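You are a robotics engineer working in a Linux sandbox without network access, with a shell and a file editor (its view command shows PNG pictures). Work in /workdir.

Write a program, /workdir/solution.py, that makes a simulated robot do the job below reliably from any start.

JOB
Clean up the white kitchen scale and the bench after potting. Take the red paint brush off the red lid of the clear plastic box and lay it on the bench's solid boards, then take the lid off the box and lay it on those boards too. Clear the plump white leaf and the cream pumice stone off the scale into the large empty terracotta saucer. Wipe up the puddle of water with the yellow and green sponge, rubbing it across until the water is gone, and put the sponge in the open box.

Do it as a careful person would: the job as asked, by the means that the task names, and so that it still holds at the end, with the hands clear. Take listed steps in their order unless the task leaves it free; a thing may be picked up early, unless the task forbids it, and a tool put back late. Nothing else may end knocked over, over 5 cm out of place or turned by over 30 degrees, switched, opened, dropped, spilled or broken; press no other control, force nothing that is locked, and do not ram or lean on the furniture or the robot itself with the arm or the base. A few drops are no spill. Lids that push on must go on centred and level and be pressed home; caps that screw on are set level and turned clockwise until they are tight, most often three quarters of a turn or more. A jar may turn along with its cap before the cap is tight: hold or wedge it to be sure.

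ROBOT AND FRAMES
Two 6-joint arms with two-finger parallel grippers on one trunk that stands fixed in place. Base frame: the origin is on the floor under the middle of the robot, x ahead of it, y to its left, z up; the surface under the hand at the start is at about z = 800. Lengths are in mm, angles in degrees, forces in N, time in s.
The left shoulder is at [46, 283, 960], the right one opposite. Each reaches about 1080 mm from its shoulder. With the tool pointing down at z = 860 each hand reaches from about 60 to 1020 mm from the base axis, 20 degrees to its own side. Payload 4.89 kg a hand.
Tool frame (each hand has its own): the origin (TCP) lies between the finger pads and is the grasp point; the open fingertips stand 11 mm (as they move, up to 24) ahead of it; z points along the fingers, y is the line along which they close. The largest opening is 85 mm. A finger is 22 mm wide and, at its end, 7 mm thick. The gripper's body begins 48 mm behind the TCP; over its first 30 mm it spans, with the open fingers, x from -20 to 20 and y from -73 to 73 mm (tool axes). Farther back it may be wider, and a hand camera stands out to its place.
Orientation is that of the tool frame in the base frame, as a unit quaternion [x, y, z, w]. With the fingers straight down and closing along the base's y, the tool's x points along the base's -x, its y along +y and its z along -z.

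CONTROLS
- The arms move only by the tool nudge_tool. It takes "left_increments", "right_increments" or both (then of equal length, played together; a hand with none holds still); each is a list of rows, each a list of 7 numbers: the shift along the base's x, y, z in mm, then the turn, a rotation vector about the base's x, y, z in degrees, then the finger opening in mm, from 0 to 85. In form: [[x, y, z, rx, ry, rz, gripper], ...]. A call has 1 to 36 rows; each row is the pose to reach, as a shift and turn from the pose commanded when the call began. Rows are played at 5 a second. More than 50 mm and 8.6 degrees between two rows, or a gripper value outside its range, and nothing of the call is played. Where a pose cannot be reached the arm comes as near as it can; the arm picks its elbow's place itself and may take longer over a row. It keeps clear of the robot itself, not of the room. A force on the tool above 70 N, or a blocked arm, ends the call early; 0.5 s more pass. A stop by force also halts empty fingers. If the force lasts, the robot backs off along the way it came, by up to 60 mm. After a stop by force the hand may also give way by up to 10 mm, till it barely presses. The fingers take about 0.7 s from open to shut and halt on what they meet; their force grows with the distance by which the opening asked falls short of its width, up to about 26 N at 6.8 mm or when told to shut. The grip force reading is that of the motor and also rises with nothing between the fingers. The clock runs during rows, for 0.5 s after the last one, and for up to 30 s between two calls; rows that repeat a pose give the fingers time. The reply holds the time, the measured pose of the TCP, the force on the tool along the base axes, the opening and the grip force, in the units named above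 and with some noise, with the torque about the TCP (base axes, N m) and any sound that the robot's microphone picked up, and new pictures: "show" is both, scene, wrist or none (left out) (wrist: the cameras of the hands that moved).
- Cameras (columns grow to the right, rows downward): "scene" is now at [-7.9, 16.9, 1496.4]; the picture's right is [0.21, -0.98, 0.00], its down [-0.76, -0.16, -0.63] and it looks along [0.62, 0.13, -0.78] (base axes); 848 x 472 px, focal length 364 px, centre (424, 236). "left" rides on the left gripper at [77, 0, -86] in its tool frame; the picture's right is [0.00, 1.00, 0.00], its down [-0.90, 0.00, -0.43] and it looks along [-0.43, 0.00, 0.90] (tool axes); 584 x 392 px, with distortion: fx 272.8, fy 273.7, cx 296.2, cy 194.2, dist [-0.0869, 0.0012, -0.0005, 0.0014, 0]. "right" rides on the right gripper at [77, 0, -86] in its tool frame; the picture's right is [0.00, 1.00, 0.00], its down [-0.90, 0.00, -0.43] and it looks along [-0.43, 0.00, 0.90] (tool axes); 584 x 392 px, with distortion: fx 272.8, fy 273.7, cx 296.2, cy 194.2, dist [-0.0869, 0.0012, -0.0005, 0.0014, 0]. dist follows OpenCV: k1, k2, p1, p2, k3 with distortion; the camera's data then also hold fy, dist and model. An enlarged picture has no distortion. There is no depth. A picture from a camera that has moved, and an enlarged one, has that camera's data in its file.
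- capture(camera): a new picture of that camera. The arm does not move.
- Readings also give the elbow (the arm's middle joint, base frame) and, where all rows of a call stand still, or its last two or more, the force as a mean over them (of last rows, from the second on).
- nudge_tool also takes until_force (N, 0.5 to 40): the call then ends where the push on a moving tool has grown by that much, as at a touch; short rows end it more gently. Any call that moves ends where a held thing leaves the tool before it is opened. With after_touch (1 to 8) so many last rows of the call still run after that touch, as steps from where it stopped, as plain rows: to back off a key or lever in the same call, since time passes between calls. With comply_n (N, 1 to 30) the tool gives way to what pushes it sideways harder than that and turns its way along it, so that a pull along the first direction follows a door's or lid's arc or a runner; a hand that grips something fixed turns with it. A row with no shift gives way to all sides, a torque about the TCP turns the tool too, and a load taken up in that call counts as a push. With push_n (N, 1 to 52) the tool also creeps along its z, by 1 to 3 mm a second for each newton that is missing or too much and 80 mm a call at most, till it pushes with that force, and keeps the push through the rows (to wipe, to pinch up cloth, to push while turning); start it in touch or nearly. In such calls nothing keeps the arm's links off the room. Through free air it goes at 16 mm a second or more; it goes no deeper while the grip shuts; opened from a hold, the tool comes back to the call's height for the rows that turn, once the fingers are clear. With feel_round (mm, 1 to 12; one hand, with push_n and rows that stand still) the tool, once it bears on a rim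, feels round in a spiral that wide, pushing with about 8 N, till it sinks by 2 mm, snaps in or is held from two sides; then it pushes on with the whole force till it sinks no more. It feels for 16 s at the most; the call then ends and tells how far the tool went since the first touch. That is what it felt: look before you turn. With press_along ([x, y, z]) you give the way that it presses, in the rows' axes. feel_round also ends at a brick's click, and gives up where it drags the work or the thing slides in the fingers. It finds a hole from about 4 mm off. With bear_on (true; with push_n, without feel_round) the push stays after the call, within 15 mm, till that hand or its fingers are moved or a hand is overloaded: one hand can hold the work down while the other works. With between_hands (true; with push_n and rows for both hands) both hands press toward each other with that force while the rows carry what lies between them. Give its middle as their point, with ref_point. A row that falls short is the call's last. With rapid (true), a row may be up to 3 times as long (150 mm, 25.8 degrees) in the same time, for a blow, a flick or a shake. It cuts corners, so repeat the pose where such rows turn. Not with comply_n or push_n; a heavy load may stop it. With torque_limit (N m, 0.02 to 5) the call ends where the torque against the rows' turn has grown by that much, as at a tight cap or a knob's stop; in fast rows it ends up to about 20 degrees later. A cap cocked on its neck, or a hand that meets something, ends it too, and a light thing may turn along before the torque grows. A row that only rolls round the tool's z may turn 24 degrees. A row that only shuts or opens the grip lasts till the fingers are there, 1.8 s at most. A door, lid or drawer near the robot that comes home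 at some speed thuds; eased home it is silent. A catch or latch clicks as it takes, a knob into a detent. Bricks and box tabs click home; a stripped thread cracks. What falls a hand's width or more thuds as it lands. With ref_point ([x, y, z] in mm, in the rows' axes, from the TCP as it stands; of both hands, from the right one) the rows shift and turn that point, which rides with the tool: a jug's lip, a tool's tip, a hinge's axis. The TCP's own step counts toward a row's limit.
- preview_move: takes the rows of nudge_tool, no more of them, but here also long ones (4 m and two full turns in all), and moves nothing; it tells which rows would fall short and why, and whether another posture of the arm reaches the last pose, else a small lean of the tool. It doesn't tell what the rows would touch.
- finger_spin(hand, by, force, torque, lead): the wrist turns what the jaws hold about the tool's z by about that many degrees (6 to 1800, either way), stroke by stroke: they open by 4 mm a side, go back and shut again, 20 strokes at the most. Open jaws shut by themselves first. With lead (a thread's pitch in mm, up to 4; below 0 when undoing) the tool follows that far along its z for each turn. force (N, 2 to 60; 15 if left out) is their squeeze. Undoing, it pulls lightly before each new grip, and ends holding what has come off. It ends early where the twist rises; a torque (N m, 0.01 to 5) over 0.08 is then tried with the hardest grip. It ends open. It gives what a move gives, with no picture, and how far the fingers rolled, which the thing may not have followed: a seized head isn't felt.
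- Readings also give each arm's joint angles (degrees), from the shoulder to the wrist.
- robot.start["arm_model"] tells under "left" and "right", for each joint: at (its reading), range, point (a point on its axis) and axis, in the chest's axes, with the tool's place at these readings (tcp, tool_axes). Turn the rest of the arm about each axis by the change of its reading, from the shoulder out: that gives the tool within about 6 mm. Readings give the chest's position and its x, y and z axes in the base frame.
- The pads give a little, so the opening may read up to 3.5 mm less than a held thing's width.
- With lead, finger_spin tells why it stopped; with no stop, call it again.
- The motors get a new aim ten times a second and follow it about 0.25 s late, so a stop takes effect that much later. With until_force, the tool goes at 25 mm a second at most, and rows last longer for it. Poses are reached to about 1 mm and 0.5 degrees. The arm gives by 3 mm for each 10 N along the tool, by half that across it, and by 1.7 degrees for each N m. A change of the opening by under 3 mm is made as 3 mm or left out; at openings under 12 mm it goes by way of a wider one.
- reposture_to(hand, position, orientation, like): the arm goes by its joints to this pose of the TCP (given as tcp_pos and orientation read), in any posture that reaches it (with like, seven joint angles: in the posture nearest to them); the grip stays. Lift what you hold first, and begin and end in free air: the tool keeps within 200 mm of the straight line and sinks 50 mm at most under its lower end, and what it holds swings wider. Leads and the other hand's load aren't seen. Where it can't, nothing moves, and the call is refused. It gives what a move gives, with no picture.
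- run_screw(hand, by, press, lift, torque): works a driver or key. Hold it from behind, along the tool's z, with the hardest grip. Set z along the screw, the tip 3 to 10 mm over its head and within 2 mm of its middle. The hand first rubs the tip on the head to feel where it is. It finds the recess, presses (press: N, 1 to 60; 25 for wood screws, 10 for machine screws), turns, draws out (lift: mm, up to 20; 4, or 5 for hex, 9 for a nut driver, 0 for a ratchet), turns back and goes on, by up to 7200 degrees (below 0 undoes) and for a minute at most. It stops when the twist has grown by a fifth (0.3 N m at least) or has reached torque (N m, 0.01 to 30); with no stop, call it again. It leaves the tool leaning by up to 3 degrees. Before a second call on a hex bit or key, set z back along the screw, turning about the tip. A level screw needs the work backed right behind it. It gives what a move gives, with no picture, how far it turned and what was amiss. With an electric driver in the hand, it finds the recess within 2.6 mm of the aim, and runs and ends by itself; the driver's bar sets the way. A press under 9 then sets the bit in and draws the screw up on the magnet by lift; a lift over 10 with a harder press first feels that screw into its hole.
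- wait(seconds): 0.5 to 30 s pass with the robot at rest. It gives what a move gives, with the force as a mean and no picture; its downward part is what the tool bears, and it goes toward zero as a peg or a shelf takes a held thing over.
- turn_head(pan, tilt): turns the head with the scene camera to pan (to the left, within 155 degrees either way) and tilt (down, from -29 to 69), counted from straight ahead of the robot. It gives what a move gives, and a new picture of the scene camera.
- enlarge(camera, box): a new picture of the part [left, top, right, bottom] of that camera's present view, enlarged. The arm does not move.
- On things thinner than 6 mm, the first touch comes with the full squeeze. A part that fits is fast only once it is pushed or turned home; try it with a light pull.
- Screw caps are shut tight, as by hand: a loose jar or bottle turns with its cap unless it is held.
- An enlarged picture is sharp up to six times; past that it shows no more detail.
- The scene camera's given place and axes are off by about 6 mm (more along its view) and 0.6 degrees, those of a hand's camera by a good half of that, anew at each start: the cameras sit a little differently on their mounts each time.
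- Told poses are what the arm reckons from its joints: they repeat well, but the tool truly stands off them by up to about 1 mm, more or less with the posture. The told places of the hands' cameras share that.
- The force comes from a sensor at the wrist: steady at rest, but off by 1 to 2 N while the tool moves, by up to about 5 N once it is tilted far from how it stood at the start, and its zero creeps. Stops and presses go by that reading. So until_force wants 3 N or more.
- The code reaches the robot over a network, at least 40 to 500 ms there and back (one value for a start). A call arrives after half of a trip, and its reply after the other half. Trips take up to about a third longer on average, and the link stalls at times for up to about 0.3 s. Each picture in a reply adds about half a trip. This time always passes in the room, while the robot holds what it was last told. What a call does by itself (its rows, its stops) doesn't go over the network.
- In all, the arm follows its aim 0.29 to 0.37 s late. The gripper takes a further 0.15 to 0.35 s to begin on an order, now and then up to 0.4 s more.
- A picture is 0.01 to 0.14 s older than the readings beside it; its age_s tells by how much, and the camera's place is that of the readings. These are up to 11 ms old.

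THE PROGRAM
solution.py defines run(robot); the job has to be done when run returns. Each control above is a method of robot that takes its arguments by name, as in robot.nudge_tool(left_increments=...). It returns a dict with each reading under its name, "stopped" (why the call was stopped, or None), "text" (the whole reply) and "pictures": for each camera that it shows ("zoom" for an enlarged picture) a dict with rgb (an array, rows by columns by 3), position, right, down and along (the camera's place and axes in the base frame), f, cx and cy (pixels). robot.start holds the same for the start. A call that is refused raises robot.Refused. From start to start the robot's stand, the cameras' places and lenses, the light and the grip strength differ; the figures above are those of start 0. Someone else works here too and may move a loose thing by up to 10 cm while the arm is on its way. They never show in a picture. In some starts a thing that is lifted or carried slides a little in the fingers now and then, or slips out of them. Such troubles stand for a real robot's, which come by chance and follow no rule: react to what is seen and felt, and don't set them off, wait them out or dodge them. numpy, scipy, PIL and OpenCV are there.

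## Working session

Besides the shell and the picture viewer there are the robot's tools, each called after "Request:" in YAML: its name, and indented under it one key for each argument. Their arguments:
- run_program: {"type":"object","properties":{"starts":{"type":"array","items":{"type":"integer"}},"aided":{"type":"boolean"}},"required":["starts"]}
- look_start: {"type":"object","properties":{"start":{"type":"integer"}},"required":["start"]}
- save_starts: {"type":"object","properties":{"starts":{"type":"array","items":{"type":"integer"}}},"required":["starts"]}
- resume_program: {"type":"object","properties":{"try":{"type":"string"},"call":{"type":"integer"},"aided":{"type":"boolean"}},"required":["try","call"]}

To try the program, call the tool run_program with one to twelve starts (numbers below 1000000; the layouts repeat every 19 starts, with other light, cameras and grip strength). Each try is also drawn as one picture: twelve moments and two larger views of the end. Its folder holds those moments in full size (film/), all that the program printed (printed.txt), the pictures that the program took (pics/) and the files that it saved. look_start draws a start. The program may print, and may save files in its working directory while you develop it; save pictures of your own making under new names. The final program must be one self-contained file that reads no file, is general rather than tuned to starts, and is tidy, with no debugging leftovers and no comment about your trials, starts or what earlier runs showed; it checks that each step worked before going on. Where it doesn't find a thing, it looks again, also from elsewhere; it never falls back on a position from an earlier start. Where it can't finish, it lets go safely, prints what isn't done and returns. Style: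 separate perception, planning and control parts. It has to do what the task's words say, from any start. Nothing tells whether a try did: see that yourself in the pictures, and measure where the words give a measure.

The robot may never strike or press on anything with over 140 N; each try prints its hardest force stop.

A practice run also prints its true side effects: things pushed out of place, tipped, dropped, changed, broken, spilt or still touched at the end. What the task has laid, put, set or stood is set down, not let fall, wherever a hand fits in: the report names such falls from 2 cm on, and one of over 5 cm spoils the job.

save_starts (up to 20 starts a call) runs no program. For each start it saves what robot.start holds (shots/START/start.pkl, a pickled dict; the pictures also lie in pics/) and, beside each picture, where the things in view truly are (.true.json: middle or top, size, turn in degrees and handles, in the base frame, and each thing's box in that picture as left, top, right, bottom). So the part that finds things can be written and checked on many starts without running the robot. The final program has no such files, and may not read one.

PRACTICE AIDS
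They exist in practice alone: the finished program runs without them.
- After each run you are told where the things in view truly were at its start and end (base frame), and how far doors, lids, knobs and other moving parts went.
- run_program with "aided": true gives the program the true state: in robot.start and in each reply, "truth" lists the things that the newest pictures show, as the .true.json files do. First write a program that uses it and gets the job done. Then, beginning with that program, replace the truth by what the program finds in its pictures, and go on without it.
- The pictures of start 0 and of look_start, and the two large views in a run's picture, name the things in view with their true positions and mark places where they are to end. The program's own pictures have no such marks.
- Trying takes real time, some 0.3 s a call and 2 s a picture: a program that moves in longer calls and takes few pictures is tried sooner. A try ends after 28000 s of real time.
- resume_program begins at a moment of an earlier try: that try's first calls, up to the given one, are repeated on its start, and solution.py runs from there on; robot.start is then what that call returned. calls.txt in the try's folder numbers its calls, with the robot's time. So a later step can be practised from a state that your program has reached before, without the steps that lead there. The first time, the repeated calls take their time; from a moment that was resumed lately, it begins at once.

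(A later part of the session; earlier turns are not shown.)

```bash
cd /workdir && cat src/3_planning.py src/4_control.py
```

```text
# ======================================================================================
# Planning
# ======================================================================================

CLEARANCE = 14              # under a carried thing
TRAVEL_HEIGHT = BENCH + 150  # of the TCP of an empty hand
NEAREST, FARTHEST = 600, 940    # the stretch ahead in which the hands work with ease
WIPING_PITCH = 40


@dataclass(frozen=True, eq=False)
class Pose:
    """A pose of the tool; see tool_rotation."""
    position: np.ndarray
    yaw: float = 0.0
    pitch: float = 0.0

    @property
    def rotation(self):
        return tool_rotation(self.yaw, self.pitch)

    def ahead(self, reach):
        return self.position + self.rotation.apply([0, 0, reach])

    def shifted(self, shift):
        return replace(self, position=self.position + shift)

    def raised(self, height):
        return self.shifted([0, 0, height])

    def at(self, z):
        return self.raised(z - self.position[2])

    def steps_to(self, goal, step, turn):
        """Evenly spaced poses up to a goal, at most a step and a turn apart."""
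        shift = goal.position - self.position
        yaw, pitch = goal.yaw - self.yaw, goal.pitch - self.pitch
        count = int(np.ceil(max(np.linalg.norm(shift) / step, np.hypot(yaw, pitch) / turn)))
        return [Pose(self.position + shift * part, self.yaw + yaw * part, self.pitch + pitch * part)
                for part in np.linspace(0, 1, count + 1)[1:]]


@dataclass(frozen=True)
class Grip:
    point: tuple            # of the fingertips, along and across the thing
    height: float           # of the fingertips over its foot
    width: float            # between the closed fingers
    opening: float          # to take it
    squeeze: float = 0.0    # opening asked for while it is held
    pitch: float = 0.0
    hang: float = 0.0       # how far it hangs under its foot when lifted
    leeway: float = 0.0     # how far the point may shift along it


GRIPS = {
    BRUSH: Grip((0, 0), 3.5, 38, 58, hang=3),
    LID: Grip((0, -43), 14, 12, 30, hang=12),
    LEAF: Grip((0, 0), 2, 11.5, 32, leeway=10),
    STONE: Grip((0, 0), 3, 28, 52),
    # The box has no room for open fingers, so the sponge is held by one end and goes in
    # tilted, with the fingertips staying over the rim.
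    SPONGE: Grip((-25, 0), 12, 41, 85, squeeze=40, pitch=WIPING_PITCH, hang=6),
}
HOMES = {"left": Pose(np.array([480.0, 330, 1100])), "right": Pose(np.array([500.0, -450, 1100]))}


def aimed_at(xy, z, reach, yaw=0.0, pitch=0.0):
    """The pose whose axis meets a point so far ahead of the TCP."""
    return Pose(Pose(at_height(xy, z), yaw, pitch).ahead(-reach), yaw, pitch)


def grip_pose(thing, near_yaw=0.0, pitch=None):
    """The pose in which the hand holds a thing."""
    grip = GRIPS[thing.shape]
    return aimed_at(thing.point(*grip.point), thing.z + grip.height, tip_lead(grip.width),
                    wrapped(thing.yaw, 180, near_yaw), grip.pitch if pitch is None else pitch)


def has_room(pose, opening, obstacles, margin):
    """Whether the gripper and its camera stay clear of the obstacles in a pose."""
    sections = finger_sections(opening)
    edges = np.linspace(sections[:, :-1], sections[:, 1:], 5).reshape(-1, 3)
    points = pose.position + pose.rotation.apply(np.vstack([edges, CAMERA_HOUSING]))
    return not any(other.covers(points[points[:, 2] < other.top, :2], margin)
                   for other in obstacles)


def as_gripped(thing, obstacles, margin):
    """The thing's place and yaw as the hand can take it, or None if it is hemmed in."""
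    grip, period = GRIPS[thing.shape], thing.shape.period
    for yaw in [wrapped(thing.yaw, period, -10)] if period else [0, -45, 45, -90]:
        for along in (0, grip.leeway, -grip.leeway):
            trial = replace(thing.moved(along * heading(yaw)), yaw=yaw)
            if has_room(grip_pose(trial, -10), grip.opening, obstacles, margin):
                return trial
    return None


def freeing_shift(thing, obstacles, margin):
    """A short slide after which the hand has room to take a thing, or None."""
    def frees(shift):
        moved = thing.moved(shift)
        clear = not any(moved.meets(other, 2) for other in obstacles)
        return clear and NEAREST < moved.xy[0] < FARTHEST and as_gripped(moved, obstacles, margin)

    for length in range(10, 130, 10):
        ways = [way for way in heading(np.arange(0, 360, 20)).T if frees(length * way)]
        if ways:
            middle = max(ways, key=lambda way: np.sum(np.dot(ways, way)))
            return next(filter(frees, np.outer(length + np.array([25, 12, 0]), middle)))
    return None


def toppling_shift(thing, obstacles):
    """A push that lays a standing sponge flat, toward the side that has more room."""
    return max((55 * heading(thing.yaw + turn) for turn in (-90, 90)),
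               key=lambda shift: min(distance(thing.xy + shift, other.xy) for other in obstacles))


def supports(xy, things):
    return [thing for thing in things
            if thing.shape in (SAUCER, BOX, SCALE, LID) and thing.covers(xy)]


def resting_height(shape, xy, things):
    """The height at which a shape would lie at a place."""
    under = supports(xy, things)
    if shape is LID:
        return LID_ON_BOX if under else LID_ON_BENCH
    return max((thing.z + FLOOR_THICKNESS if thing.shape in (SAUCER, BOX) else thing.top
                for thing in under), default=BENCH)


def search_places(last_seen, side, spacing):
    """Places to look at for a thing: where it was, then outward from there on the arm's side."""
    sign = 1 if side == "left" else -1
    grid = [np.array([x, sign * y]) for x in np.arange(NEAREST + 40.0, FARTHEST, spacing)
            for y in np.arange(-150.0, 651, spacing)]
    if last_seen is None:
        return sorted(grid, key=lambda place: abs(place[1] - sign * 200))
    return [last_seen] + sorted(grid, key=lambda place: distance(place, last_seen))[:10]


def free_spot(plan, thing, yaw, wish, allowed):
    """The place nearest to the wish where a thing, turned to yaw, has bare boards; or None."""
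    outline = replace(thing, xy=np.zeros(2), yaw=yaw).outline(18)
    room = plan.stamp(outline, np.linalg.norm(outline, axis=1).max())
    bare = bare_boards(plan)
    if thing.z <= LID_ON_BENCH or thing.tilt:
        bare |= plan.seen & plan.mask(thing.outline(25))
    bare = cv2.filter2D(bare.astype(np.float32), -1, room, borderType=cv2.BORDER_CONSTANT)
    spots = plan.xy[(bare > room.sum() - 1) & allowed]
    return min(spots, key=lambda spot: distance(spot, wish), default=None)


def saucer_spot(saucer, occupants):
    """Where to lay a thing in the saucer: to its far side, or opposite what is there."""
    if not occupants:
        return saucer.xy + [19, 0]
    return saucer.xy + 26 * heading(bearing(saucer.xy - occupants[0].xy))


def carry_way(load, goal, obstacles):
    """Places of a carried thing, up to one over the goal: as low as the things on the way allow."""
    shares = np.linspace(0, 1, int(distance(load.xy, goal.xy) / 20) + 2)
    stations = [load] + [replace(load.moved((goal.xy - load.xy) * share), yaw=goal.yaw)
                         for share in shares[1:]]
    tops = [max([BENCH] + [other.top for other in obstacles if station.meets(other, 25)])
            for station in stations]
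    heights = np.maximum.accumulate(tops[::-1])[::-1] + CLEARANCE + GRIPS[load.shape].hang
    way = [replace(load, z=max(load.z, heights[0]))]
    for station, height in zip(stations[1:], heights[1:]):
        way.append(replace(station, z=way[-1].z))
        if height < way[-1].z:
            way.append(replace(station, z=height))
    return way


def box_hold(box):
    """The left hand's way to the box's near end, camera up, and the pose that holds the box."""
    def pose(back, aside, height, pitch):
        return Pose(at_height(box.point(-back, aside), BENCH + height), box.yaw - 180, pitch)

    way = [Pose(np.array([520.0, box.xy[1] + 250, BENCH + 200]), -90), pose(150, 110, 180, -30),
           pose(150, 0, 100, -65), pose(125, 0, 22, -65)]
    return way, pose(52, 0, 20, -65)


def shift_into_reach(box):
    """A short slide toward the middle of the bench, where both hands reach a box."""
    return 40 * heading(bearing([NEAREST + 100, -100] - box.xy))


def edge_pinch(lid):
    """The pose that pinches a tilted lid's raised edge."""
    edge = lid.placed([0, -43, 9])
    return aimed_at(edge[:2], edge[2] - 4, tip_lead(17), wrapped(lid.yaw, 180))


def tipping_poses(lid, spot):
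    """Pinch poses that turn a tilted lid down about its lower edge until it lies on the spot."""
    flat = spot.facing(lid.yaw)
    states = [replace(flat, tilt=tilt) for tilt in np.linspace(lid.tilt, 8, 8)]
    return [edge_pinch(state).shifted(flat.placed([0, 49, 0]) - state.placed([0, 49, 0]))
            for state in states]


def wiping_strokes(puddle, obstacles, axis):
    """Pairs of places between which the sponge rubs along an axis, clear of the obstacles."""
    low, high = puddle.cells.min(axis=0), puddle.cells.max(axis=0)
    across = 1 - axis
    cover = np.ptp(SPONGE.outline, axis=0)[across] - 30
    spread = max((high[across] - low[across] - cover) / 2, 7)
    strokes = []
    for lane in np.linspace(-spread, spread, int(2 * spread / cover) + 2):
        places = np.tile(puddle.xy + lane * np.eye(2)[across], (25, 1))
        places[:, axis] = np.linspace(low[axis] - 25, high[axis] + 25, len(places))
        free = [not any(Thing(SPONGE, place, 0.0, BENCH).meets(other, 12) for other in obstacles)
                for place in places]
        run = places[largest_patch(np.array(free))]
        if len(run):
            strokes.append((run[0], run[-1]))
    return strokes


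def stowing_pose(box):
    """The sponge's far end is on the box's floor and the fingertips are just over its rim."""
    return Pose(at_height(box.point(-8), box.top + 22.5), box.yaw, 0.0)


# ======================================================================================
# Control
# ======================================================================================

MAX_ROWS = 25               # keeps the turn of one call under half a circle
ROW_TURN = 7.0
TRAVEL, CARRY, CREEP = 45.0, 22.0, 1.5      # mm a row


class Setback(Exception):
    """A step went wrong in a way that another attempt may mend."""


class Arm:
    """One arm with its gripper and camera. `pose` is the pose last commanded."""

    def __init__(self, robot, side):
        self.robot, self.side = robot, side
        self.reply = robot.start
        self.pose = HOMES[side]
        self.pose, self.rotation = self.measured()
        self.opening = 85.0
        self.load = None
        self.load_width = 0.0
        self.slipped = False    # whether the load has left the fingers
        self.way_out = []       # poses that lead back out of a tight place
        self.tint = None
        self.mount_errors = []

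    @property
    def gap(self):
        return self.reply[f"{self.side}_finger_gap"]

    def holds(self, width, tolerance=7):
        return abs(self.gap - width) < tolerance and self.reply[f"{self.side}_gripper_force"] > 1

    def measured(self):
        rotation = Rotation.from_quat(self.reply[f"{self.side}_orientation"])
        _, across, along = rotation.as_matrix().T
        yaw = wrapped(np.degrees(np.arctan2(-across[0], across[1])), 360, self.pose.yaw)
        pitch = np.degrees(np.arctan2(along[:2] @ heading(yaw), -along[2]))
        return Pose(np.array(self.reply[f"{self.side}_tcp_pos"], float), yaw, pitch), rotation

    def row(self, pose):
        turn = (pose.rotation * self.rotation.inv()).as_rotvec(degrees=True)
        return np.r_[pose.position - self.pose.position, turn, self.opening].tolist()

    def rows(self, poses):
        return {f"{self.side}_increments": [self.row(pose) for pose in poses]}

    def can_reach(self, *poses):
        preview = self.robot.preview_move(**self.rows(poses))
        return f"{self.side} hand would fall short" not in preview

    def move(self, *poses, step=TRAVEL, settle=0, **force):
        """Go through the poses. With until_force, stop on meeting something and return True."""
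        way = [self.pose, *poses]
        steps = [pose for start, goal in zip(way, poses)
                 for pose in start.steps_to(goal, step, ROW_TURN)] + way[-1:] * settle
        return any(self.play(steps[first:first + MAX_ROWS], force)
                   for first in range(0, len(steps), MAX_ROWS))

    def play(self, steps, force):
        self.reply = self.robot.nudge_tool(**self.rows(steps), **force)
        self.pose, self.rotation = steps[-1], steps[-1].rotation
        stopped = self.reply["stopped"]
        pose, rotation = self.measured()
        short = distance(pose.position, self.pose.position) > 8
        if stopped or short or "push_n" in force:
            self.pose, self.rotation = pose, rotation
        if stopped and "left the tool" in stopped:
            self.slipped = True
            raise Setback(f"what the {self.side} hand held has slipped out")
        if (stopped or short) and not force:
            raise Setback(f"{self.side} hand: {stopped or 'it did not get there'}")
        return bool(stopped)

    def set_fingers(self, opening):
        self.opening = float(np.clip(opening, 0, 85))
        self.move(settle=3)

    def over(self, pose, height):
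        """A pose lifted to a height, and drawn in toward the robot as far as the reach asks."""
        if pose.position[2] >= height:
            return pose
        pose = pose.at(height)
        while pose.position[0] > 750 and not self.can_reach(pose.shifted([10, 0, 0])):
            pose = pose.shifted([-25, 0, 0])
        return pose

    def travel(self, pose):
        """Go to a pose by a way that passes over the things on the bench."""
        height = max(TRAVEL_HEIGHT, min(self.pose.position[2], pose.position[2]))
        if distance(pose.position[:2], self.pose.position[:2]) < 30:
            height = 0
        self.move(self.over(self.pose, height), self.over(pose, height), pose,
                  step=CARRY if self.load else TRAVEL, settle=2)

    def go_home(self):
        """Take the empty hand up and out of the way."""
        home = HOMES[self.side]
        if distance(self.pose.position, home.position) < 5:
            return
        if self.way_out:
            way, self.way_out = self.way_out, []
            self.set_fingers(85)
            self.move(way[0], step=8)
            self.move(*way[1:])
        self.move(self.over(self.pose, TRAVEL_HEIGHT))
        self.opening = 85.0
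        self.move(self.over(self.pose, BENCH + 200), home, settle=1)
        self.pose, self.rotation = self.measured()

    def look(self):
        """A view from the hand's camera, corrected for how the camera sits on its mount."""
        view = View(self.robot.capture(camera=self.side)["pictures"][self.side])
        pose, rotation = self.measured()
        if len(self.mount_errors) < 3 and self.gap > 84:
            self.mount_errors.append(mount_error(view, pose.position, rotation))
        if self.mount_errors:
            view.eye += rotation.apply(np.median(self.mount_errors, axis=0))
        view.hide_gripper(pose.position, rotation, self.gap)
        if self.tint is None:
            self.tint = wood_tint(view, pose.position[:2])
        view.count_from(self.tint)
        if self.load and self.load.shape is SPONGE:
            view.hide(sponge_colour(view.tones) > 0.3)
        return view


def head_view(robot, pan):
    view = View(robot.turn_head(pan=pan, tilt=43)["pictures"]["scene"])
    view.count_from(wood_tint(view, 750 * heading(pan)))
    return view
```

```bash
cd /workdir && cat src/5_job.py
```

```text
# ======================================================================================
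# The job
# ======================================================================================

ATTEMPTS = 6
MOVED_AT_MOST = 130         # how far from its last place a thing is looked for in one view
LEANS = (0, 12, 24, 36)     # pitches that stretch the reach
TOUCH = 3.0                 # N


class Job:
    def __init__(self, robot):
        self.robot = robot
        self.left, self.right = Arm(robot, "left"), Arm(robot, "right")
        self.things = {}        # shape -> where it was last seen or left
        self.room = dict.fromkeys(GRIPS, 4)     # shape -> free space to ask for round the hand
        self.puddle = None
        self.box_open = False
        self.wiping_begun = False

    # ---- Looking ---------------------------------------------------------------------

    def others(self, shape):
        return [thing for key, thing in self.things.items() if key is not shape]

    def obstacles(self, shape):
        """The things that stand beside a thing and may be in the hand's way."""
        thing, others = self.things[shape], self.others(shape)
        under = supports(thing.xy, others)
        return [other for other in others if other not in under and other.top > thing.z + 3]

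    def height_at(self, shape, xy):
        if shape is LID and not self.box_open:
            return LID_ON_BOX
        if shape in (SCALE, SAUCER, BOX):
            return BENCH
        return resting_height(shape, xy, self.others(shape))

    def sightings(self, view, shape, near, radius):
        """Where a view may show a thing, for each height that it could lie at; likeliest first."""
        around = [near, *(near + radius * heading(np.arange(0, 360, 30)).T)]
        around += [other.xy for other in self.others(shape) if distance(other.xy, near) < radius]
        for z in dict.fromkeys(self.height_at(shape, place) for place in around):
            thing = locate(view, shape, z, near, radius)
            if thing and self.height_at(shape, thing.xy) != z:
                thing = locate(view, shape, self.height_at(shape, thing.xy), thing.xy, 50)
            yield thing
        # Only from well above can a sponge that stands on edge be told from one that lies flat.
        if shape is SPONGE and view.eye[2] > BENCH + 200:
            for standing in STANDING_SPONGES:
                yield locate(view, standing, BENCH, near, radius)

    def recognise(self, view, shape, near, radius=MOVED_AT_MOST):
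        """Locate a thing in a view and remember it; None if it is not there."""
        if shape is BRUSH and distance(near, self.things[LID].xy) < 200:
            self.recognise(view, LID, self.things[LID].xy)      # the brush's height depends on it
        best = None
        for thing in filter(None, self.sightings(view, shape, near, radius)):
            if best is None or thing.score > best.score:
                best = self.things[shape] = thing
            if best.score > SURE_SCORE:
                break
        if best and shape is LID and not self.box_open:
            self.things[BOX] = Thing(BOX, best.xy, best.yaw, BENCH)
        return best

    def survey(self, shapes):
        """Take rough places from the head's camera, turning it until all the shapes are seen."""
        for arm in (self.left, self.right):
            if not arm.load:
                arm.go_home()
        for pan in (0, -25, 25):
            view, middle = head_view(self.robot, pan), 720 * heading(pan)
            shapes = [shape for shape in shapes if not self.recognise(view, shape, middle, 450)]
            if self.puddle is None:
                self.puddle = find_puddle(view, middle, 450, self.things.values())
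            if not shapes:
                return True
        return False

    def within_reach(self, arm, pose_at):
        """The first pose that the arm reaches as the tool leans more and more, or None."""
        return next((pose for pose in map(pose_at, LEANS)
                     if arm.can_reach(pose.shifted([12, 0, 12]))), None)

    def hover(self, arm, xy, reach):
        """Bring the hand's camera over a place; False if that is out of reach."""
        pose = self.within_reach(arm, lambda pitch: aimed_at(xy, BENCH, reach, 0.0, pitch))
        if pose:
            if not arm.load:
                arm.opening = 85.0
            arm.travel(pose.at(max(pose.position[2], BENCH + 125)))
        return pose is not None

    def find(self, arm, shape, hint=None):
        """Look at a thing from above, searching the bench if it is not where it was."""
        reach = {LEAF: 130, STONE: 130, SCALE: 230}.get(shape, 190)
        for _ in range(2):
            last = self.things[shape].xy if shape in self.things else hint
            for place in search_places(last, arm.side, 0.9 * reach):
                if not self.hover(arm, place, reach):
                    continue
                thing = self.recognise(arm.look(), shape, place)
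                if thing and distance(thing.xy, place) > 40 and self.hover(arm, thing.xy, reach):
                    thing = self.recognise(arm.look(), shape, thing.xy, 50)
                if thing:
                    return thing
            if shape not in (LID, SPONGE, SCALE, SAUCER) or not self.survey([shape]):
                break
        raise Setback(f"the {shape.name} was not found")

    def close_in(self, arm, thing, go_to):
        """Go to a thing and look again, until the look from there agrees with where it went."""
        shape = thing.shape
        for _ in range(5):
            go_to(thing)
            seen = self.recognise(arm.look(), shape, thing.xy)
            if seen is None:
                thing = self.find(arm, shape)
                continue
            yaw = wrapped(seen.yaw, shape.period, thing.yaw) if shape.period else thing.yaw
            if seen.shape is shape and distance(seen.xy, thing.xy) < 8 and abs(yaw - thing.yaw) < 8:
                return replace(seen, yaw=yaw)
            thing = seen
        raise Setback(f"the {shape.name} is seen at another place each time")

    def spot_beside_box(self, shape, wish):
        """A thing's place on bare boards, in line with the box and about `wish` to its right."""
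        thing, box = self.things[shape], self.things[BOX]
        yaw = wrapped(box.yaw, 180)
        for extra in (0, 150):
            middle = box.xy + [0, -wish - extra]
            if self.hover(self.right, middle, 290):
                view = self.right.look()
                plan = Plan(view, middle, 330, BENCH, 3)
                hide_things(plan, view, self.others(shape))
                offsets = plan.xy - box.xy
                allowed = (offsets[..., 1] < 20 - wish) & (np.abs(offsets[..., 0]) < 150)
                beside = box.xy + [10, -wish] - turned(shape.outline.mean(axis=0), yaw)
                spot = free_spot(plan, thing, yaw, beside, allowed)
                if spot is not None:
                    return Thing(shape, spot, yaw, resting_height(shape, spot, []))
        raise Setback(f"no free boards were found for the {shape.name}")

    # ---- Handling --------------------------------------------------------------------

    def slide(self, arm, shape, shift):
        """Press the shut fingers lightly on a thing and slide it."""
        thing, yaw = self.things[shape], bearing(shift)
        width = np.ptp(thing.shape.outline, axis=0).min()
        spot = thing.xy + max(8, width / 4) * heading(yaw)
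        pose = aimed_at(spot, thing.z + 2, tip_lead(0), wrapped(yaw, 180))
        above = max(thing.top, BENCH + 70) + 45
        arm.opening = 0.0
        arm.travel(pose.at(above))
        if arm.move(pose.raised(-4), step=4, until_force=TOUCH):
            arm.move(settle=3, push_n=4)
            arm.move(arm.pose.shifted([*shift, 0]), step=4, push_n=4)
        arm.move(arm.pose.at(above), step=10)
        self.find(arm, shape)

    def free(self, arm, shape):
        """Give the hand room at a thing that is hemmed in or stands on edge."""
        for _ in range(4):
            thing, obstacles = self.things[shape], self.obstacles(shape)
            if thing.shape is not shape:
                shift = toppling_shift(thing, obstacles)
            elif as_gripped(thing, obstacles, self.room[shape]):
                return
            else:
                shift = freeing_shift(thing, obstacles, self.room[shape])
            if shift is None:
                return
            self.slide(arm, shape, shift)

    def pick(self, arm, shape):
        """Close the fingers on a thing where it lies."""
        grip = GRIPS[shape]

        def aim(seen):
            thing = seen.shape is shape and as_gripped(seen, self.obstacles(shape), 0)
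            if not thing:
                raise Setback(f"the hand has no room at the {shape.name}")
            return thing

        def go_over(seen):
            arm.opening = grip.opening
            arm.travel(grip_pose(aim(seen), -10).raised(50))

        self.free(arm, shape)
        thing = aim(self.close_in(arm, self.things[shape], go_over))
        pose, arm.load_width = grip_pose(thing, -10), grip.width
        arm.move(pose.raised(45), step=10, settle=1)
        if shape is LID:
            # One finger comes down on the lid's sunken middle, the other outside its rim.
            arm.move(pose.raised(14), step=5, until_force=TOUCH)
            if not arm.move(pose.raised(-17), step=1, until_force=TOUCH):
                raise Setback("the fingers did not meet the lid")
            arm.move(arm.pose.raised(0.5))
            if arm.pose.position[2] < pose.position[2] - 8:
                arm.load_width = 0.0    # it lies upside down and is taken by its thin skirt
        elif arm.move(pose, step=5, until_force=4) and arm.pose.position[2] > pose.position[2] + 5:
            self.room[shape] += 12
            raise Setback(f"the hand met something on the way to the {shape.name}")
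        arm.set_fingers(grip.squeeze)
        arm.load = thing
        self.check_load(arm)

    def check_load(self, arm):
        if not arm.holds(arm.load_width):
            raise Setback(f"the fingers do not hold the {arm.load.shape.name} properly")

    def carry(self, arm, goal, pitch=None):
        """Take the load to just over the goal, where the tool has the given pitch."""
        way = carry_way(arm.load, goal, self.others(goal.shape))
        pitches = np.linspace(arm.pose.pitch, arm.pose.pitch if pitch is None else pitch, len(way))
        poses = [arm.pose]
        for load, lean in zip(way, pitches):
            poses.append(grip_pose(load, arm.pose.yaw + load.yaw - arm.load.yaw, lean))
        arm.move(poses[1], step=8)
        arm.move(*poses[2:], step=CARRY, settle=2)
        arm.load = way[-1]
        self.check_load(arm)

    def set_down(self, arm, goal):
        """Lower the load until it bears and let go; returns how far over the goal it stopped."""
        pose = grip_pose(goal, arm.pose.yaw, arm.pose.pitch)
        arm.move(pose.at(min(arm.pose.position[2], pose.position[2] + 20)), step=10)
        arm.move(pose.raised(-8), step=CREEP, until_force=TOUCH)
        height = arm.pose.position[2] - pose.position[2]
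        self.things[goal.shape] = goal
        self.let_go(arm)
        return height

    def let_go(self, arm):
        arm.load = None
        arm.set_fingers(arm.gap + 14 if arm.opening < 20 else 70)
        arm.move(arm.pose.raised(50), step=10)

    def make_safe(self):
        """Set down what is held, note where that was or where it slipped, and park both hands."""
        for arm in (self.right, self.left):
            tips = arm.pose.ahead(tip_lead(arm.gap))
            if arm.load:
                self.things[arm.load.shape] = replace(arm.load, xy=tips[:2])
            if arm.load and not arm.slipped:
                box = self.things.get(BOX)
                floor = box.top if box and box.covers(tips[:2], 10) else BENCH + 2
                arm.move(arm.pose.raised(min(0, floor - tips[2])), step=3, until_force=TOUCH)
                self.let_go(arm)
            elif not arm.way_out and arm.pose.position[2] < BENCH + 120:
                arm.move(arm.pose.raised(40), step=10)
            arm.load, arm.slipped = None, False
            arm.go_home()

    # ---- Steps -----------------------------------------------------------------------

    def prepare(self):
        self.survey([LID, SPONGE, SCALE, SAUCER])
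        self.find(self.left, SCALE)
        self.left.go_home()

    def make_way_for_left_hand(self):
        self.right.travel(Pose(at_height(self.things[BOX].xy + [0, -200], BENCH + 200)))

    def lay_beside_box(self, spot):
        """Lay the right hand's load on its spot and check that it lies there."""
        spot = spot.facing(self.right.load.yaw - self.right.pose.yaw)
        self.carry(self.right, spot)
        height = self.set_down(self.right, spot)
        if self.left.way_out:
            self.make_way_for_left_hand()
            self.left.go_home()
        self.check_laid(spot)
        if height > 11:
            raise Setback(f"the {spot.shape.name} does not lie flat")

    def check_laid(self, spot):
        if distance(self.find(self.right, spot.shape).xy, spot.xy) > 22:
            raise Setback(f"the {spot.shape.name} does not lie on its spot")

    def take_brush_off(self):
        lid = self.find(self.right, LID)
        self.find(self.right, BRUSH, lid.xy)
        spot = self.spot_beside_box(BRUSH, 300)
        self.pick(self.right, BRUSH)
        self.lay_beside_box(spot)

    def hold_box(self):
        """Hold the box by its near end: it is so light that it would rise with its lid."""
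        lid = self.things[LID]
        way, hold = box_hold(lid)
        self.make_way_for_left_hand()
        self.left.move(way[0])
        if not self.left.can_reach(*way[1:], hold):
            self.left.go_home()
            self.slide(self.right, LID, shift_into_reach(lid))
            raise Setback("the box was out of the left hand's reach")
        self.left.move(*way[1:])
        self.left.way_out = way[::-1]
        self.right.travel(grip_pose(lid).raised(50))
        seen = self.recognise(self.right.look(), LID, lid.xy)
        if seen is None or distance(seen.xy, lid.xy) > 10:
            raise Setback("the box is no longer where it was")
        way, hold = box_hold(seen)
        if self.left.move(way[-1], hold, step=5, until_force=4):
            raise Setback("the fingers met something on the way round the box")
        self.left.set_fingers(60)
        if self.left.gap < 70:
            raise Setback("the fingers missed the box")

    def pull_lid_off(self):
        arm = self.right
        if arm.move(arm.pose.raised(8), step=1, until_force=35):
            raise Setback("the lid does not come off")
        self.box_open = True
        arm.move(arm.pose.raised(22), step=8)
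        arm.load = replace(arm.load, z=arm.load.z + 30)
        if arm.reply["left_finger_gap"] < 70:
            raise Setback("the box came up with its lid")

    def tilted_lid(self):
        """The lid's pose if it lies askew on or against the box, else None."""
        xy = self.things[LID].xy
        for aside in ([10, 0], [-40, 0], [50, 50], [50, -50]):
            if self.hover(self.right, xy + aside, 230):
                lid = locate_tilted_lid(self.right.look(), xy, self.things[BOX])
                if lid:
                    self.things[LID] = lid
                    leans = lid.tilt > 6 and lid.placed([0, -49, 0])[2] > BENCH + 35
                    return lid if leans else None
        return None

    def tip_lid_down(self, lid, spot):
        """Pinch a tilted lid by its raised edge and let it down on the spot."""
        arm, pinch, poses = self.right, edge_pinch(lid), tipping_poses(lid, spot)
        self.box_open = True
        arm.opening = 44.0
        arm.travel(pinch.raised(50))
        arm.move(pinch, step=3, until_force=TOUCH)
        arm.set_fingers(0)
        arm.load = lid
        if not arm.holds(17, 11):
            raise Setback("the fingers missed the lid's raised edge")
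        over_box = poses[0].position[2] + BOX.height + CLEARANCE
        arm.move(arm.pose.at(over_box), poses[0].at(over_box), poses[0].raised(12), step=12)
        arm.move(*poses, step=5, until_force=5)
        self.things[LID] = spot
        self.let_go(arm)
        self.check_laid(spot)

    def take_lid_off(self):
        tilted = self.tilted_lid()
        if tilted:
            self.tip_lid_down(tilted, self.spot_beside_box(LID, 140))
            return
        on_box = self.find(self.right, LID).z == LID_ON_BOX
        spot = self.spot_beside_box(LID, 140)
        if on_box:
            self.hold_box()
        self.pick(self.right, LID)
        if on_box:
            self.pull_lid_off()
        self.lay_beside_box(spot)

    def clear_into_saucer(self, shape):
        arm = self.left
        self.right.go_home()
        scale = self.find(arm, SCALE)
        saucer = self.find(arm, SAUCER)
        thing = self.find(arm, shape, scale.point(20))
        if saucer.covers(thing.xy, -15):
            return
        for other in {LEAF, STONE} - set(self.things):
            self.recognise(arm.look(), other, thing.xy)
        self.pick(arm, shape)

        def goal_in(dish):
            occupants = [other for other in self.others(shape)
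                         if other.shape in (LEAF, STONE) and dish.covers(other.xy)]
            return replace(arm.load, xy=saucer_spot(dish, occupants), z=dish.z + FLOOR_THICKNESS,
                           yaw=arm.load.yaw - arm.pose.yaw)

        def go_over(dish):
            goal = goal_in(dish)
            pose = self.within_reach(arm, lambda pitch: grip_pose(goal, 0.0, pitch).raised(50))
            if pose is None:
                raise Setback("the saucer is out of reach")
            self.carry(arm, goal, pose.pitch)

        self.set_down(arm, goal_in(self.close_in(arm, saucer, go_over)))
        if not self.find(arm, SAUCER).covers(self.find(arm, shape).xy, -15):
            raise Setback(f"the {shape.name} is not in the saucer")

    def take_sponge(self):
        if not self.right.load:
            self.find(self.right, SPONGE)
            self.pick(self.right, SPONGE)

    def look_for_puddle(self):
        last = self.puddle.xy if self.puddle else None
        for place in search_places(last, "right", 170):
            if self.hover(self.right, place, 200):
                puddle = find_puddle(self.right.look(), place, MOVED_AT_MOST, self.things.values())
                if puddle:
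                    return puddle
        raise Setback("the puddle was not found")

    def rub(self, puddle, axis):
        """Rub the sponge to and fro across a puddle."""
        arm = self.right
        for ends in wiping_strokes(puddle, self.others(SPONGE), axis):
            start, end = (Thing(SPONGE, place, 0.0, BENCH) for place in ends)
            self.carry(arm, start, WIPING_PITCH)
            arm.move(grip_pose(start).raised(-4), step=2, until_force=3.5)
            z = arm.pose.position[2] - 2
            arm.load = start
            arm.move(grip_pose(start).at(z))
            for place in (end, start) * 2:
                arm.move(grip_pose(place).at(z), step=12)

    def water_left(self):
        """Look at the puddle's place from the side, past the sponge in the hand."""
        arm, xy = self.right, self.puddle.xy
        for aside in (-125, -150):
            self.carry(arm, Thing(SPONGE, xy + [10, aside], 0.0, BENCH))
            arm.load = replace(arm.load, z=max(arm.load.z, BENCH + 65))
            arm.move(grip_pose(arm.load), grip_pose(arm.load, pitch=12), step=CARRY, settle=2)
            view = arm.look()
            if sample(view.open, view.project(at_height(self.puddle.cells, BENCH))).mean() > 0.97:
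                return find_puddle(view, xy, 70, self.others(SPONGE))
        raise Setback("the puddle's place cannot be seen")

    def wipe_puddle(self):
        self.left.go_home()
        if not self.wiping_begun:
            self.puddle = self.look_for_puddle()
        self.take_sponge()
        water = self.puddle
        for axis in (1, 0, 1, 0):
            self.wiping_begun = True
            self.rub(water, axis)
            water = self.water_left()
            if water is None:
                return
        raise Setback("there is still water")

    def sponge_in_box(self):
        sponge = self.find(self.right, SPONGE)
        box = self.recognise(self.right.look(), BOX, self.things[BOX].xy) or self.things[BOX]
        return all(box.covers(corner) for corner in sponge.outline())

    def stow_sponge(self):
        arm = self.right
        if not arm.load and self.sponge_in_box():
            return
        self.take_sponge()

        def go_over(box):
            arm.travel(stowing_pose(box).shifted([18, 0, 72]))

        box = self.close_in(arm, self.things[BOX], go_over)
        pose = stowing_pose(box)
        arm.move(pose.raised(70), step=10, settle=1)
        arm.move(pose, step=3, until_force=TOUCH)
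        if arm.pose.position[2] > pose.position[2] + 8:
            # The sponge hangs steeply: stand its end farther in and draw its top back and down.
            arm.move(arm.pose.raised(6), arm.pose.shifted([*(30 * heading(box.yaw)), 6]), step=5)
            arm.move(arm.pose.raised(-6), pose, step=3, until_force=8)
        self.things[SPONGE] = Thing(SPONGE, box.xy, box.yaw, BENCH + FLOOR_THICKNESS)
        arm.load = None
        arm.set_fingers(58)
        self.let_go(arm)
        if not self.sponge_in_box():
            raise Setback("the sponge is not in the box")

    def attempt(self, step):
        """Try a step until it works, making the hands safe after each setback."""
        for _ in range(ATTEMPTS):
            if self.works(step):
                return True
            if not self.works(self.make_safe):
                self.works(self.make_safe)
        return False

    def works(self, action):
        try:
            action()
        except (Setback, self.robot.Refused) as trouble:
            print(f"Setback: {trouble}.")
            return False
        return True


def run(robot):
    job = Job(robot)
    steps = [
        ("find the things on the bench", job.prepare),
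        ("lay the brush on the boards", job.take_brush_off),
        ("lay the lid on the boards", job.take_lid_off),
        ("clear the leaf into the saucer", lambda: job.clear_into_saucer(LEAF)),
        ("clear the stone into the saucer", lambda: job.clear_into_saucer(STONE)),
        ("wipe up the puddle", job.wipe_puddle),
        ("put the sponge in the box", job.stow_sponge),
        ("take the hands clear", job.make_safe),
    ]
    for done, (_, step) in enumerate(steps):
        if not job.attempt(step):
            print("Not done: " + "; ".join(name for name, _ in steps[done:]) + ".")
            return
    print("The job is done.")
```

Request:
run_program:
  starts: [2000,2001,2002,2003,2004,2005]
  aided: false

```text
start 2000: the program ran to its end; ended at 367 s after 180 calls; force stops 0; side effects: none; picture: runs/039_start2000/film.png
truly, at the start (base frame, mm): paint brush middle [667.0, -265.0, 872.0], turned 11.0 degrees; potting bench top [760.0, -250.0, 800.0], turned -90.0 degrees; cuttings box middle [650.0, -250.0, 830.0], turned 1.0 degrees; cocoon plant leaf middle [691.0, 205.0, 823.0], turned -90.0 degrees; pot saucer middle [890.0, 170.0, 810.0], turned -90.0 degrees; pumice stone middle [692.0, 133.0, 829.0], turned -88.0 degrees; sponge middle [670.0, -50.0, 816.0]; lid middle [650.0, -250.0, 859.0], turned 1.0 degrees; kitchen scale tare button middle [584.0, 115.0, 819.0], slid to -0.0 (shut 0.0, open 2.0); kitchen scale middle [670.0, 170.0, 809.0], turned -90.0 degrees; tool drawer middle [716.0, -250.0, 705.0], slid to 0.0 (shut 0.0, open 320.0); lid middle [900.0, 305.0, 894.0], turned -90.0 degrees
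truly, at the end (base frame, mm): paint brush middle [661.0, -551.0, 806.0], turned 1.0 degrees; potting bench top [760.0, -250.0, 800.0], turned -90.0 degrees; cuttings box middle [651.0, -249.0, 830.0], turned 0.0 degrees; cocoon plant leaf middle [910.0, 173.0, 810.0], turned 0.0 degrees; pot saucer middle [890.0, 170.0, 810.0], turned -90.0 degrees; pumice stone middle [867.0, 166.0, 816.0], turned -89.0 degrees; sponge middle [644.0, -249.0, 820.0]; lid middle [659.0, -392.0, 813.0], turned 0.0 degrees; kitchen scale tare button middle [584.0, 115.0, 819.0], slid to -0.0 (shut 0.0, open 2.0); kitchen scale middle [670.0, 170.0, 809.0], turned -90.0 degrees
truly, parts that move: kitchen scale tare button slides from 0 (shut) to 2 (open) mm: -0 at the start, -0 to -0 on the way, -0 at the end; tool drawer slides from 0 (shut) to 320 (open) mm: 0 at the start, 0 to 0 on the way, 0 at the end; label drawer slides from 0 (shut) to 320 (open) mm: 0 at the start, 0 to 0 on the way, 0 at the end; sprung prong of the tweezer spoon turns from 0 (shut) to 15 (open) degrees: -0 at the start, -0 to -0 on the way, -0 at the end; cloth drawer slides from 0 (shut) to 320 (open) mm: 0 at the start, 0 to 0 on the way, 0 at the end
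The job is done.

start 2001: the program ran to its end; ended at 317 s after 187 calls; force stops 0; side effects: none; picture: runs/039_start2001/film.png
truly, at the start (base frame, mm): paint brush middle [667.0, -315.0, 872.0], turned 11.0 degrees; potting bench top [760.0, -300.0, 800.0], turned -90.0 degrees; cuttings box middle [650.0, -300.0, 830.0], turned 1.0 degrees; cocoon plant leaf middle [691.0, 155.0, 823.0], turned -90.0 degrees; pot saucer middle [890.0, 120.0, 810.0], turned -90.0 degrees; pumice stone middle [692.0, 83.0, 829.0], turned -88.0 degrees; sponge middle [670.0, -100.0, 816.0]; lid middle [650.0, -300.0, 859.0], turned 1.0 degrees; kitchen scale tare button middle [584.0, 65.0, 819.0], slid to -0.0 (shut 0.0, open 2.0); kitchen scale middle [670.0, 120.0, 809.0], turned -90.0 degrees
truly, at the end (base frame, mm): paint brush middle [662.0, -601.0, 806.0], turned 1.0 degrees; potting bench top [760.0, -300.0, 800.0], turned -90.0 degrees; cuttings box middle [653.0, -299.0, 830.0], turned 0.0 degrees; cocoon plant leaf middle [910.0, 122.0, 810.0], turned 0.0 degrees; pot saucer middle [890.0, 120.0, 810.0], turned -90.0 degrees; pumice stone middle [867.0, 119.0, 816.0], turned -90.0 degrees; sponge middle [648.0, -300.0, 820.0]; lid middle [659.0, -443.0, 813.0], turned 0.0 degrees; kitchen scale tare button middle [584.0, 65.0, 819.0], slid to -0.0 (shut 0.0, open 2.0); kitchen scale middle [670.0, 120.0, 809.0], turned -90.0 degrees
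truly, parts that move: kitchen scale tare button slides from 0 (shut) to 2 (open) mm: -0 at the start, -0 to -0 on the way, -0 at the end; label drawer slides from 0 (shut) to 320 (open) mm: 0 at the start, 0 to 0 on the way, 0 at the end; tool drawer slides from 0 (shut) to 320 (open) mm: 0 at the start, 0 to 0 on the way, 0 at the end; sprung prong of the tweezer spoon turns from 0 (shut) to 15 (open) degrees: -0 at the start, -0 to -0 on the way, -0 at the end; cloth drawer slides from 0 (shut) to 320 (open) mm: 0 at the start, 0 to 0 on the way, 0 at the end
The job is done.

start 2002: the program ran to its end; ended at 341 s after 213 calls; force stops 1, the hardest at 70 N; side effects: none; picture: runs/039_start2002/film.png
truly, at the start (base frame, mm): paint brush middle [717.0, -265.0, 872.0], turned 11.0 degrees; potting bench top [810.0, -250.0, 800.0], turned -90.0 degrees; cuttings box middle [700.0, -250.0, 830.0], turned 1.0 degrees; cocoon plant leaf middle [741.0, 205.0, 823.0], turned -90.0 degrees; pot saucer middle [940.0, 170.0, 810.0], turned -90.0 degrees; pumice stone middle [742.0, 133.0, 829.0], turned -88.0 degrees; sponge middle [720.0, -50.0, 816.0]; lid middle [700.0, -250.0, 859.0], turned 1.0 degrees; kitchen scale tare button middle [634.0, 115.0, 819.0], slid to -0.0 (shut 0.0, open 2.0); shrivelled leaf middle [893.0, -482.0, 803.0], turned -55.0 degrees; kitchen scale middle [720.0, 170.0, 809.0], turned -90.0 degrees; cream glazed pot middle [925.0, -635.0, 858.0], turned -90.0 degrees; tool drawer middle [766.0, -250.0, 705.0], slid to 0.0 (shut 0.0, open 320.0)
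truly, at the end (base frame, mm): paint brush middle [711.0, -550.0, 806.0], turned 1.0 degrees; potting bench top [810.0, -250.0, 800.0], turned -90.0 degrees; cuttings box middle [701.0, -249.0, 830.0], turned 0.0 degrees; cocoon plant leaf middle [964.0, 171.0, 810.0], turned 2.0 degrees; pot saucer middle [940.0, 170.0, 810.0], turned -90.0 degrees; pumice stone middle [916.0, 168.0, 816.0], turned -89.0 degrees; sponge middle [695.0, -248.0, 820.0]; lid middle [709.0, -392.0, 813.0], turned 0.0 degrees; kitchen scale tare button middle [634.0, 115.0, 819.0], slid to -0.0 (shut 0.0, open 2.0); kitchen scale middle [720.0, 170.0, 809.0], turned -90.0 degrees
truly, parts that move: kitchen scale tare button slides from 0 (shut) to 2 (open) mm: -0 at the start, -0 to -0 on the way, -0 at the end; tool drawer slides from 0 (shut) to 320 (open) mm: 0 at the start, 0 to 0 on the way, 0 at the end; label drawer slides from 0 (shut) to 320 (open) mm: 0 at the start, 0 to 0 on the way, 0 at the end; sprung prong of the tweezer spoon turns from 0 (shut) to 15 (open) degrees: -0 at the start, -0 to -0 on the way, -0 at the end; cloth drawer slides from 0 (shut) to 320 (open) mm: 0 at the start, 0 to 0 on the way, 0 at the end
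Setback: left hand: stopped in row 2 (left hand): the force on the tool passed its limit at 70 N (the readings are from after the stop); the commanded pose is now the measured one.
The job is done.

start 2003: the program ran to its end; ended at 322 s after 180 calls; force stops 0; side effects: none; picture: runs/039_start2003/film.png
truly, at the start (base frame, mm): paint brush middle [667.0, -215.0, 872.0], turned 11.0 degrees; potting bench top [760.0, -200.0, 800.0], turned -90.0 degrees; cuttings box middle [650.0, -200.0, 830.0], turned 1.0 degrees; cocoon plant leaf middle [691.0, 255.0, 823.0], turned -90.0 degrees; pot saucer middle [890.0, 220.0, 810.0], turned -90.0 degrees; pumice stone middle [692.0, 183.0, 829.0], turned -88.0 degrees; sponge middle [670.0, 0.0, 816.0]; kitchen scale tare button middle [584.0, 165.0, 819.0], slid to -0.0 (shut 0.0, open 2.0); lid middle [650.0, -200.0, 859.0], turned 1.0 degrees; kitchen scale middle [670.0, 220.0, 809.0], turned -90.0 degrees
truly, at the end (base frame, mm): paint brush middle [662.0, -500.0, 806.0], turned 1.0 degrees; potting bench top [760.0, -200.0, 800.0], turned -90.0 degrees; cuttings box middle [652.0, -198.0, 830.0], turned 0.0 degrees; cocoon plant leaf middle [912.0, 221.0, 810.0], turned 0.0 degrees; pot saucer middle [890.0, 220.0, 810.0], turned -90.0 degrees; pumice stone middle [866.0, 219.0, 816.0], turned -88.0 degrees; sponge middle [646.0, -198.0, 820.0]; kitchen scale tare button middle [584.0, 165.0, 819.0], slid to -0.0 (shut 0.0, open 2.0); lid middle [659.0, -342.0, 813.0], turned 0.0 degrees; kitchen scale middle [670.0, 220.0, 809.0], turned -90.0 degrees; sprung prong of the tweezer spoon middle [676.0, -722.0, 805.0], turned to -0.0 degrees (shut 0.0, open 15.0)
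truly, parts that move: kitchen scale tare button slides from 0 (shut) to 2 (open) mm: -0 at the start, -0 to -0 on the way, -0 at the end; sprung prong of the tweezer spoon turns from 0 (shut) to 15 (open) degrees: -0 at the start, -0 to -0 on the way, -0 at the end; label drawer slides from 0 (shut) to 320 (open) mm: 0 at the start, 0 to 0 on the way, 0 at the end; tool drawer slides from 0 (shut) to 320 (open) mm: 0 at the start, 0 to 0 on the way, 0 at the end; cloth drawer slides from 0 (shut) to 320 (open) mm: 0 at the start, 0 to 0 on the way, 0 at the end
The job is done.

start 2004: the program ran to its end; ended at 312 s after 180 calls; force stops 0; side effects: none; picture: runs/039_start2004/film.png
truly, at the start (base frame, mm): paint brush middle [667.0, -265.0, 872.0], turned 11.0 degrees; potting bench top [760.0, -250.0, 800.0], turned -90.0 degrees; cuttings box middle [650.0, -250.0, 830.0], turned 1.0 degrees; cocoon plant leaf middle [691.0, 205.0, 823.0], turned -90.0 degrees; pot saucer middle [890.0, 170.0, 810.0], turned -90.0 degrees; pumice stone middle [692.0, 133.0, 829.0], turned -88.0 degrees; sponge middle [670.0, -50.0, 816.0]; lid middle [650.0, -250.0, 859.0], turned 1.0 degrees; kitchen scale tare button middle [584.0, 115.0, 819.0], slid to -0.0 (shut 0.0, open 2.0); kitchen scale middle [670.0, 170.0, 809.0], turned -90.0 degrees; tool drawer middle [716.0, -250.0, 705.0], slid to 0.0 (shut 0.0, open 320.0)
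truly, at the end (base frame, mm): paint brush middle [662.0, -551.0, 806.0], turned 1.0 degrees; potting bench top [760.0, -250.0, 800.0], turned -90.0 degrees; cuttings box middle [650.0, -250.0, 830.0], turned 1.0 degrees; cocoon plant leaf middle [910.0, 171.0, 810.0], turned 0.0 degrees; pot saucer middle [890.0, 170.0, 810.0], turned -90.0 degrees; pumice stone middle [868.0, 172.0, 816.0], turned -95.0 degrees; sponge middle [643.0, -250.0, 820.0]; lid middle [660.0, -392.0, 813.0], turned 0.0 degrees; kitchen scale tare button middle [584.0, 115.0, 819.0], slid to -0.0 (shut 0.0, open 2.0); kitchen scale middle [670.0, 170.0, 809.0], turned -90.0 degrees
truly, parts that move: kitchen scale tare button slides from 0 (shut) to 2 (open) mm: -0 at the start, -0 to -0 on the way, -0 at the end; tool drawer slides from 0 (shut) to 320 (open) mm: 0 at the start, 0 to 0 on the way, 0 at the end; label drawer slides from 0 (shut) to 320 (open) mm: 0 at the start, 0 to 0 on the way, 0 at the end; sprung prong of the tweezer spoon turns from 0 (shut) to 15 (open) degrees: -0 at the start, -0 to -0 on the way, -0 at the end; cloth drawer slides from 0 (shut) to 320 (open) mm: 0 at the start, 0 to 0 on the way, 0 at the end
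The job is done.

start 2005: the program ran to its end; ended at 350 s after 187 calls; force stops 0; side effects: none; picture: runs/039_start2005/film.png
truly, at the start (base frame, mm): paint brush middle [667.0, -315.0, 872.0], turned 11.0 degrees; potting bench top [760.0, -300.0, 800.0], turned -90.0 degrees; cuttings box middle [650.0, -300.0, 830.0], turned 1.0 degrees; cocoon plant leaf middle [691.0, 155.0, 823.0], turned -90.0 degrees; pot saucer middle [890.0, 120.0, 810.0], turned -90.0 degrees; pumice stone middle [692.0, 83.0, 829.0], turned -88.0 degrees; sponge middle [670.0, -100.0, 816.0]; lid middle [650.0, -300.0, 859.0], turned 1.0 degrees; kitchen scale tare button middle [584.0, 65.0, 819.0], slid to -0.0 (shut 0.0, open 2.0); kitchen scale middle [670.0, 120.0, 809.0], turned -90.0 degrees
truly, at the end (base frame, mm): paint brush middle [662.0, -599.0, 806.0], turned 0.0 degrees; potting bench top [760.0, -300.0, 800.0], turned -90.0 degrees; cuttings box middle [651.0, -299.0, 830.0], turned 0.0 degrees; cocoon plant leaf middle [910.0, 122.0, 810.0], turned 6.0 degrees; pot saucer middle [890.0, 120.0, 810.0], turned -90.0 degrees; pumice stone middle [866.0, 118.0, 816.0], turned -88.0 degrees; sponge middle [644.0, -298.0, 820.0]; lid middle [658.0, -442.0, 813.0], turned 0.0 degrees; kitchen scale tare button middle [584.0, 65.0, 819.0], slid to -0.0 (shut 0.0, open 2.0); kitchen scale middle [670.0, 120.0, 809.0], turned -90.0 degrees
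truly, parts that move: kitchen scale tare button slides from 0 (shut) to 2 (open) mm: -0 at the start, -0 to -0 on the way, -0 at the end; label drawer slides from 0 (shut) to 320 (open) mm: 0 at the start, 0 to 0 on the way, 0 at the end; tool drawer slides from 0 (shut) to 320 (open) mm: 0 at the start, 0 to 0 on the way, 0 at the end; sprung prong of the tweezer spoon turns from 0 (shut) to 15 (open) degrees: -0 at the start, -0 to -0 on the way, -0 at the end; cloth drawer slides from 0 (shut) to 320 (open) mm: 0 at the start, 0 to 0 on the way, 0 at the end
The job is done.
```

```bash
cd /workdir && ls runs/039_start2002 runs/039_start2002/pics | head -80; cut -c1-220 runs/039_start2002/calls.txt | head -130
```

```text
runs/039_start2002:
calls.txt
film
film.png
pics
printed.txt
solution.py

runs/039_start2002/pics:
000_left.json
000_left.png
000_right.json
000_right.png
000_scene.json
000_scene.png
003_scene.json
003_scene.png
007_left.json
007_left.png
012_right.json
012_right.png
016_right.json
016_right.png
019_right.json
019_right.png
023_right.json
023_right.png
026_right.json
026_right.png
040_right.json
040_right.png
044_right.json
044_right.png
047_right.json
047_right.png
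050_right.json
050_right.png
058_right.json
058_right.png
063_right.json
063_right.png
090_right.json
090_right.png
095_left.json
095_left.png
099_left.json
099_left.png
103_left.json
103_left.png
104_left.json
104_left.png
107_left.json
107_left.png
123_left.json
123_left.png
127_left.json
127_left.png
130_left.json
130_left.png
133_left.json
133_left.png
143_left.json
143_left.png
153_left.json
153_left.png
158_left.json
158_left.png
162_left.json
162_left.png
166_left.json
166_left.png
170_left.json
170_left.png
172_left.json
172_left.png
179_left.json
179_left.png
188_left.json
188_left.png
192_left.json
1 1.8 s nudge_tool
2 3.5 s nudge_tool
3 4.7 s turn_head
4 9.9 s preview_move
5 12.5 s nudge_tool
6 12.5 s capture
7 16.5 s nudge_tool
8 16.6 s preview_move
9 19.1 s nudge_tool
10 19.3 s capture
11 20.3 s preview_move
12 21.6 s nudge_tool
13 21.7 s capture
14 24.6 s preview_move
15 26.1 s nudge_tool
16 26.2 s capture
17 33.5 s preview_move
18 36.0 s nudge_tool
19 36.1 s capture
20 39.2 s nudge_tool
21 39.3 s capture
22 43.0 s nudge_tool
23 45.5 s nudge_tool
24 47.3 s nudge_tool
25 48.6 s nudge_tool
26 53.8 s nudge_tool
27 57.0 s nudge_tool
28 58.8 s nudge_tool
29 60.5 s nudge_tool
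30 60.5 s preview_move
31 62.3 s nudge_tool
32 62.4 s capture
33 64.6 s preview_move
34 67.1 s nudge_tool
35 67.2 s capture
36 67.5 s preview_move
37 68.8 s nudge_tool
38 68.9 s capture
39 69.7 s preview_move
40 71.6 s nudge_tool
41 71.7 s capture
42 73.6 s nudge_tool
43 77.0 s nudge_tool
44 77.0 s preview_move
45 82.0 s nudge_tool
46 84.1 s nudge_tool
47 84.1 s capture
48 88.9 s nudge_tool
49 90.7 s nudge_tool
50 92.8 s nudge_tool
51 92.8 s capture
52 94.6 s nudge_tool
53 96.7 s nudge_tool
54 101.0 s nudge_tool
55 101.9 s nudge_tool
56 103.8 s nudge_tool
57 106.2 s nudge_tool
58 107.5 s nudge_tool
59 108.5 s nudge_tool
60 111.8 s nudge_tool
61 112.8 s nudge_tool
62 116.2 s nudge_tool
63 117.5 s nudge_tool
64 119.2 s nudge_tool
65 121.0 s nudge_tool
66 122.7 s nudge_tool
67 125.5 s nudge_tool
68 130.4 s nudge_tool
69 133.9 s nudge_tool
70 134.0 s preview_move
71 135.5 s nudge_tool
72 135.6 s capture
73 138.8 s nudge_tool
74 138.9 s preview_move
75 141.4 s nudge_tool
76 141.5 s capture
77 143.0 s preview_move
78 143.1 s preview_move
79 145.1 s nudge_tool
80 145.1 s capture
81 145.9 s preview_move
82 148.2 s nudge_tool
83 148.3 s capture
84 151.4 s capture
85 156.1 s nudge_tool
86 156.2 s capture
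87 160.5 s nudge_tool
88 163.1 s nudge_tool
89 164.8 s nudge_tool
90 164.9 s preview_move
91 164.9 s preview_move
92 165.9 s nudge_tool
93 167.1 s nudge_tool
94 168.4 s nudge_tool
95 170.1 s nudge_tool
96 171.3 s nudge_tool
97 175.2 s nudge_tool
98 175.3 s preview_move
99 177.8 s nudge_tool
100 177.8 s capture
101 178.7 s preview_move
102 178.7 s preview_move
103 180.9 s nudge_tool
104 180.9 s capture
105 181.2 s preview_move
106 183.4 s nudge_tool
107 183.4 s capture
108 189.6 s nudge_tool
109 189.7 s capture
110 193.6 s nudge_tool
111 196.2 s nudge_tool
112 198.1 s nudge_tool
113 198.2 s preview_move
114 198.2 s preview_move
115 199.4 s nudge_tool
116 205.1 s nudge_tool
117 206.1 s nudge_tool
118 206.1 s capture
119 207.5 s nudge_tool
120 211.2 s nudge_tool
121 212.9 s nudge_tool
122 214.7 s nudge_tool
123 214.7 s preview_move
124 214.8 s preview_move
125 214.9 s preview_move
126 216.8 s nudge_tool
127 216.8 s capture
128 217.2 s preview_move
129 217.3 s preview_move
130 217.4 s preview_move
```

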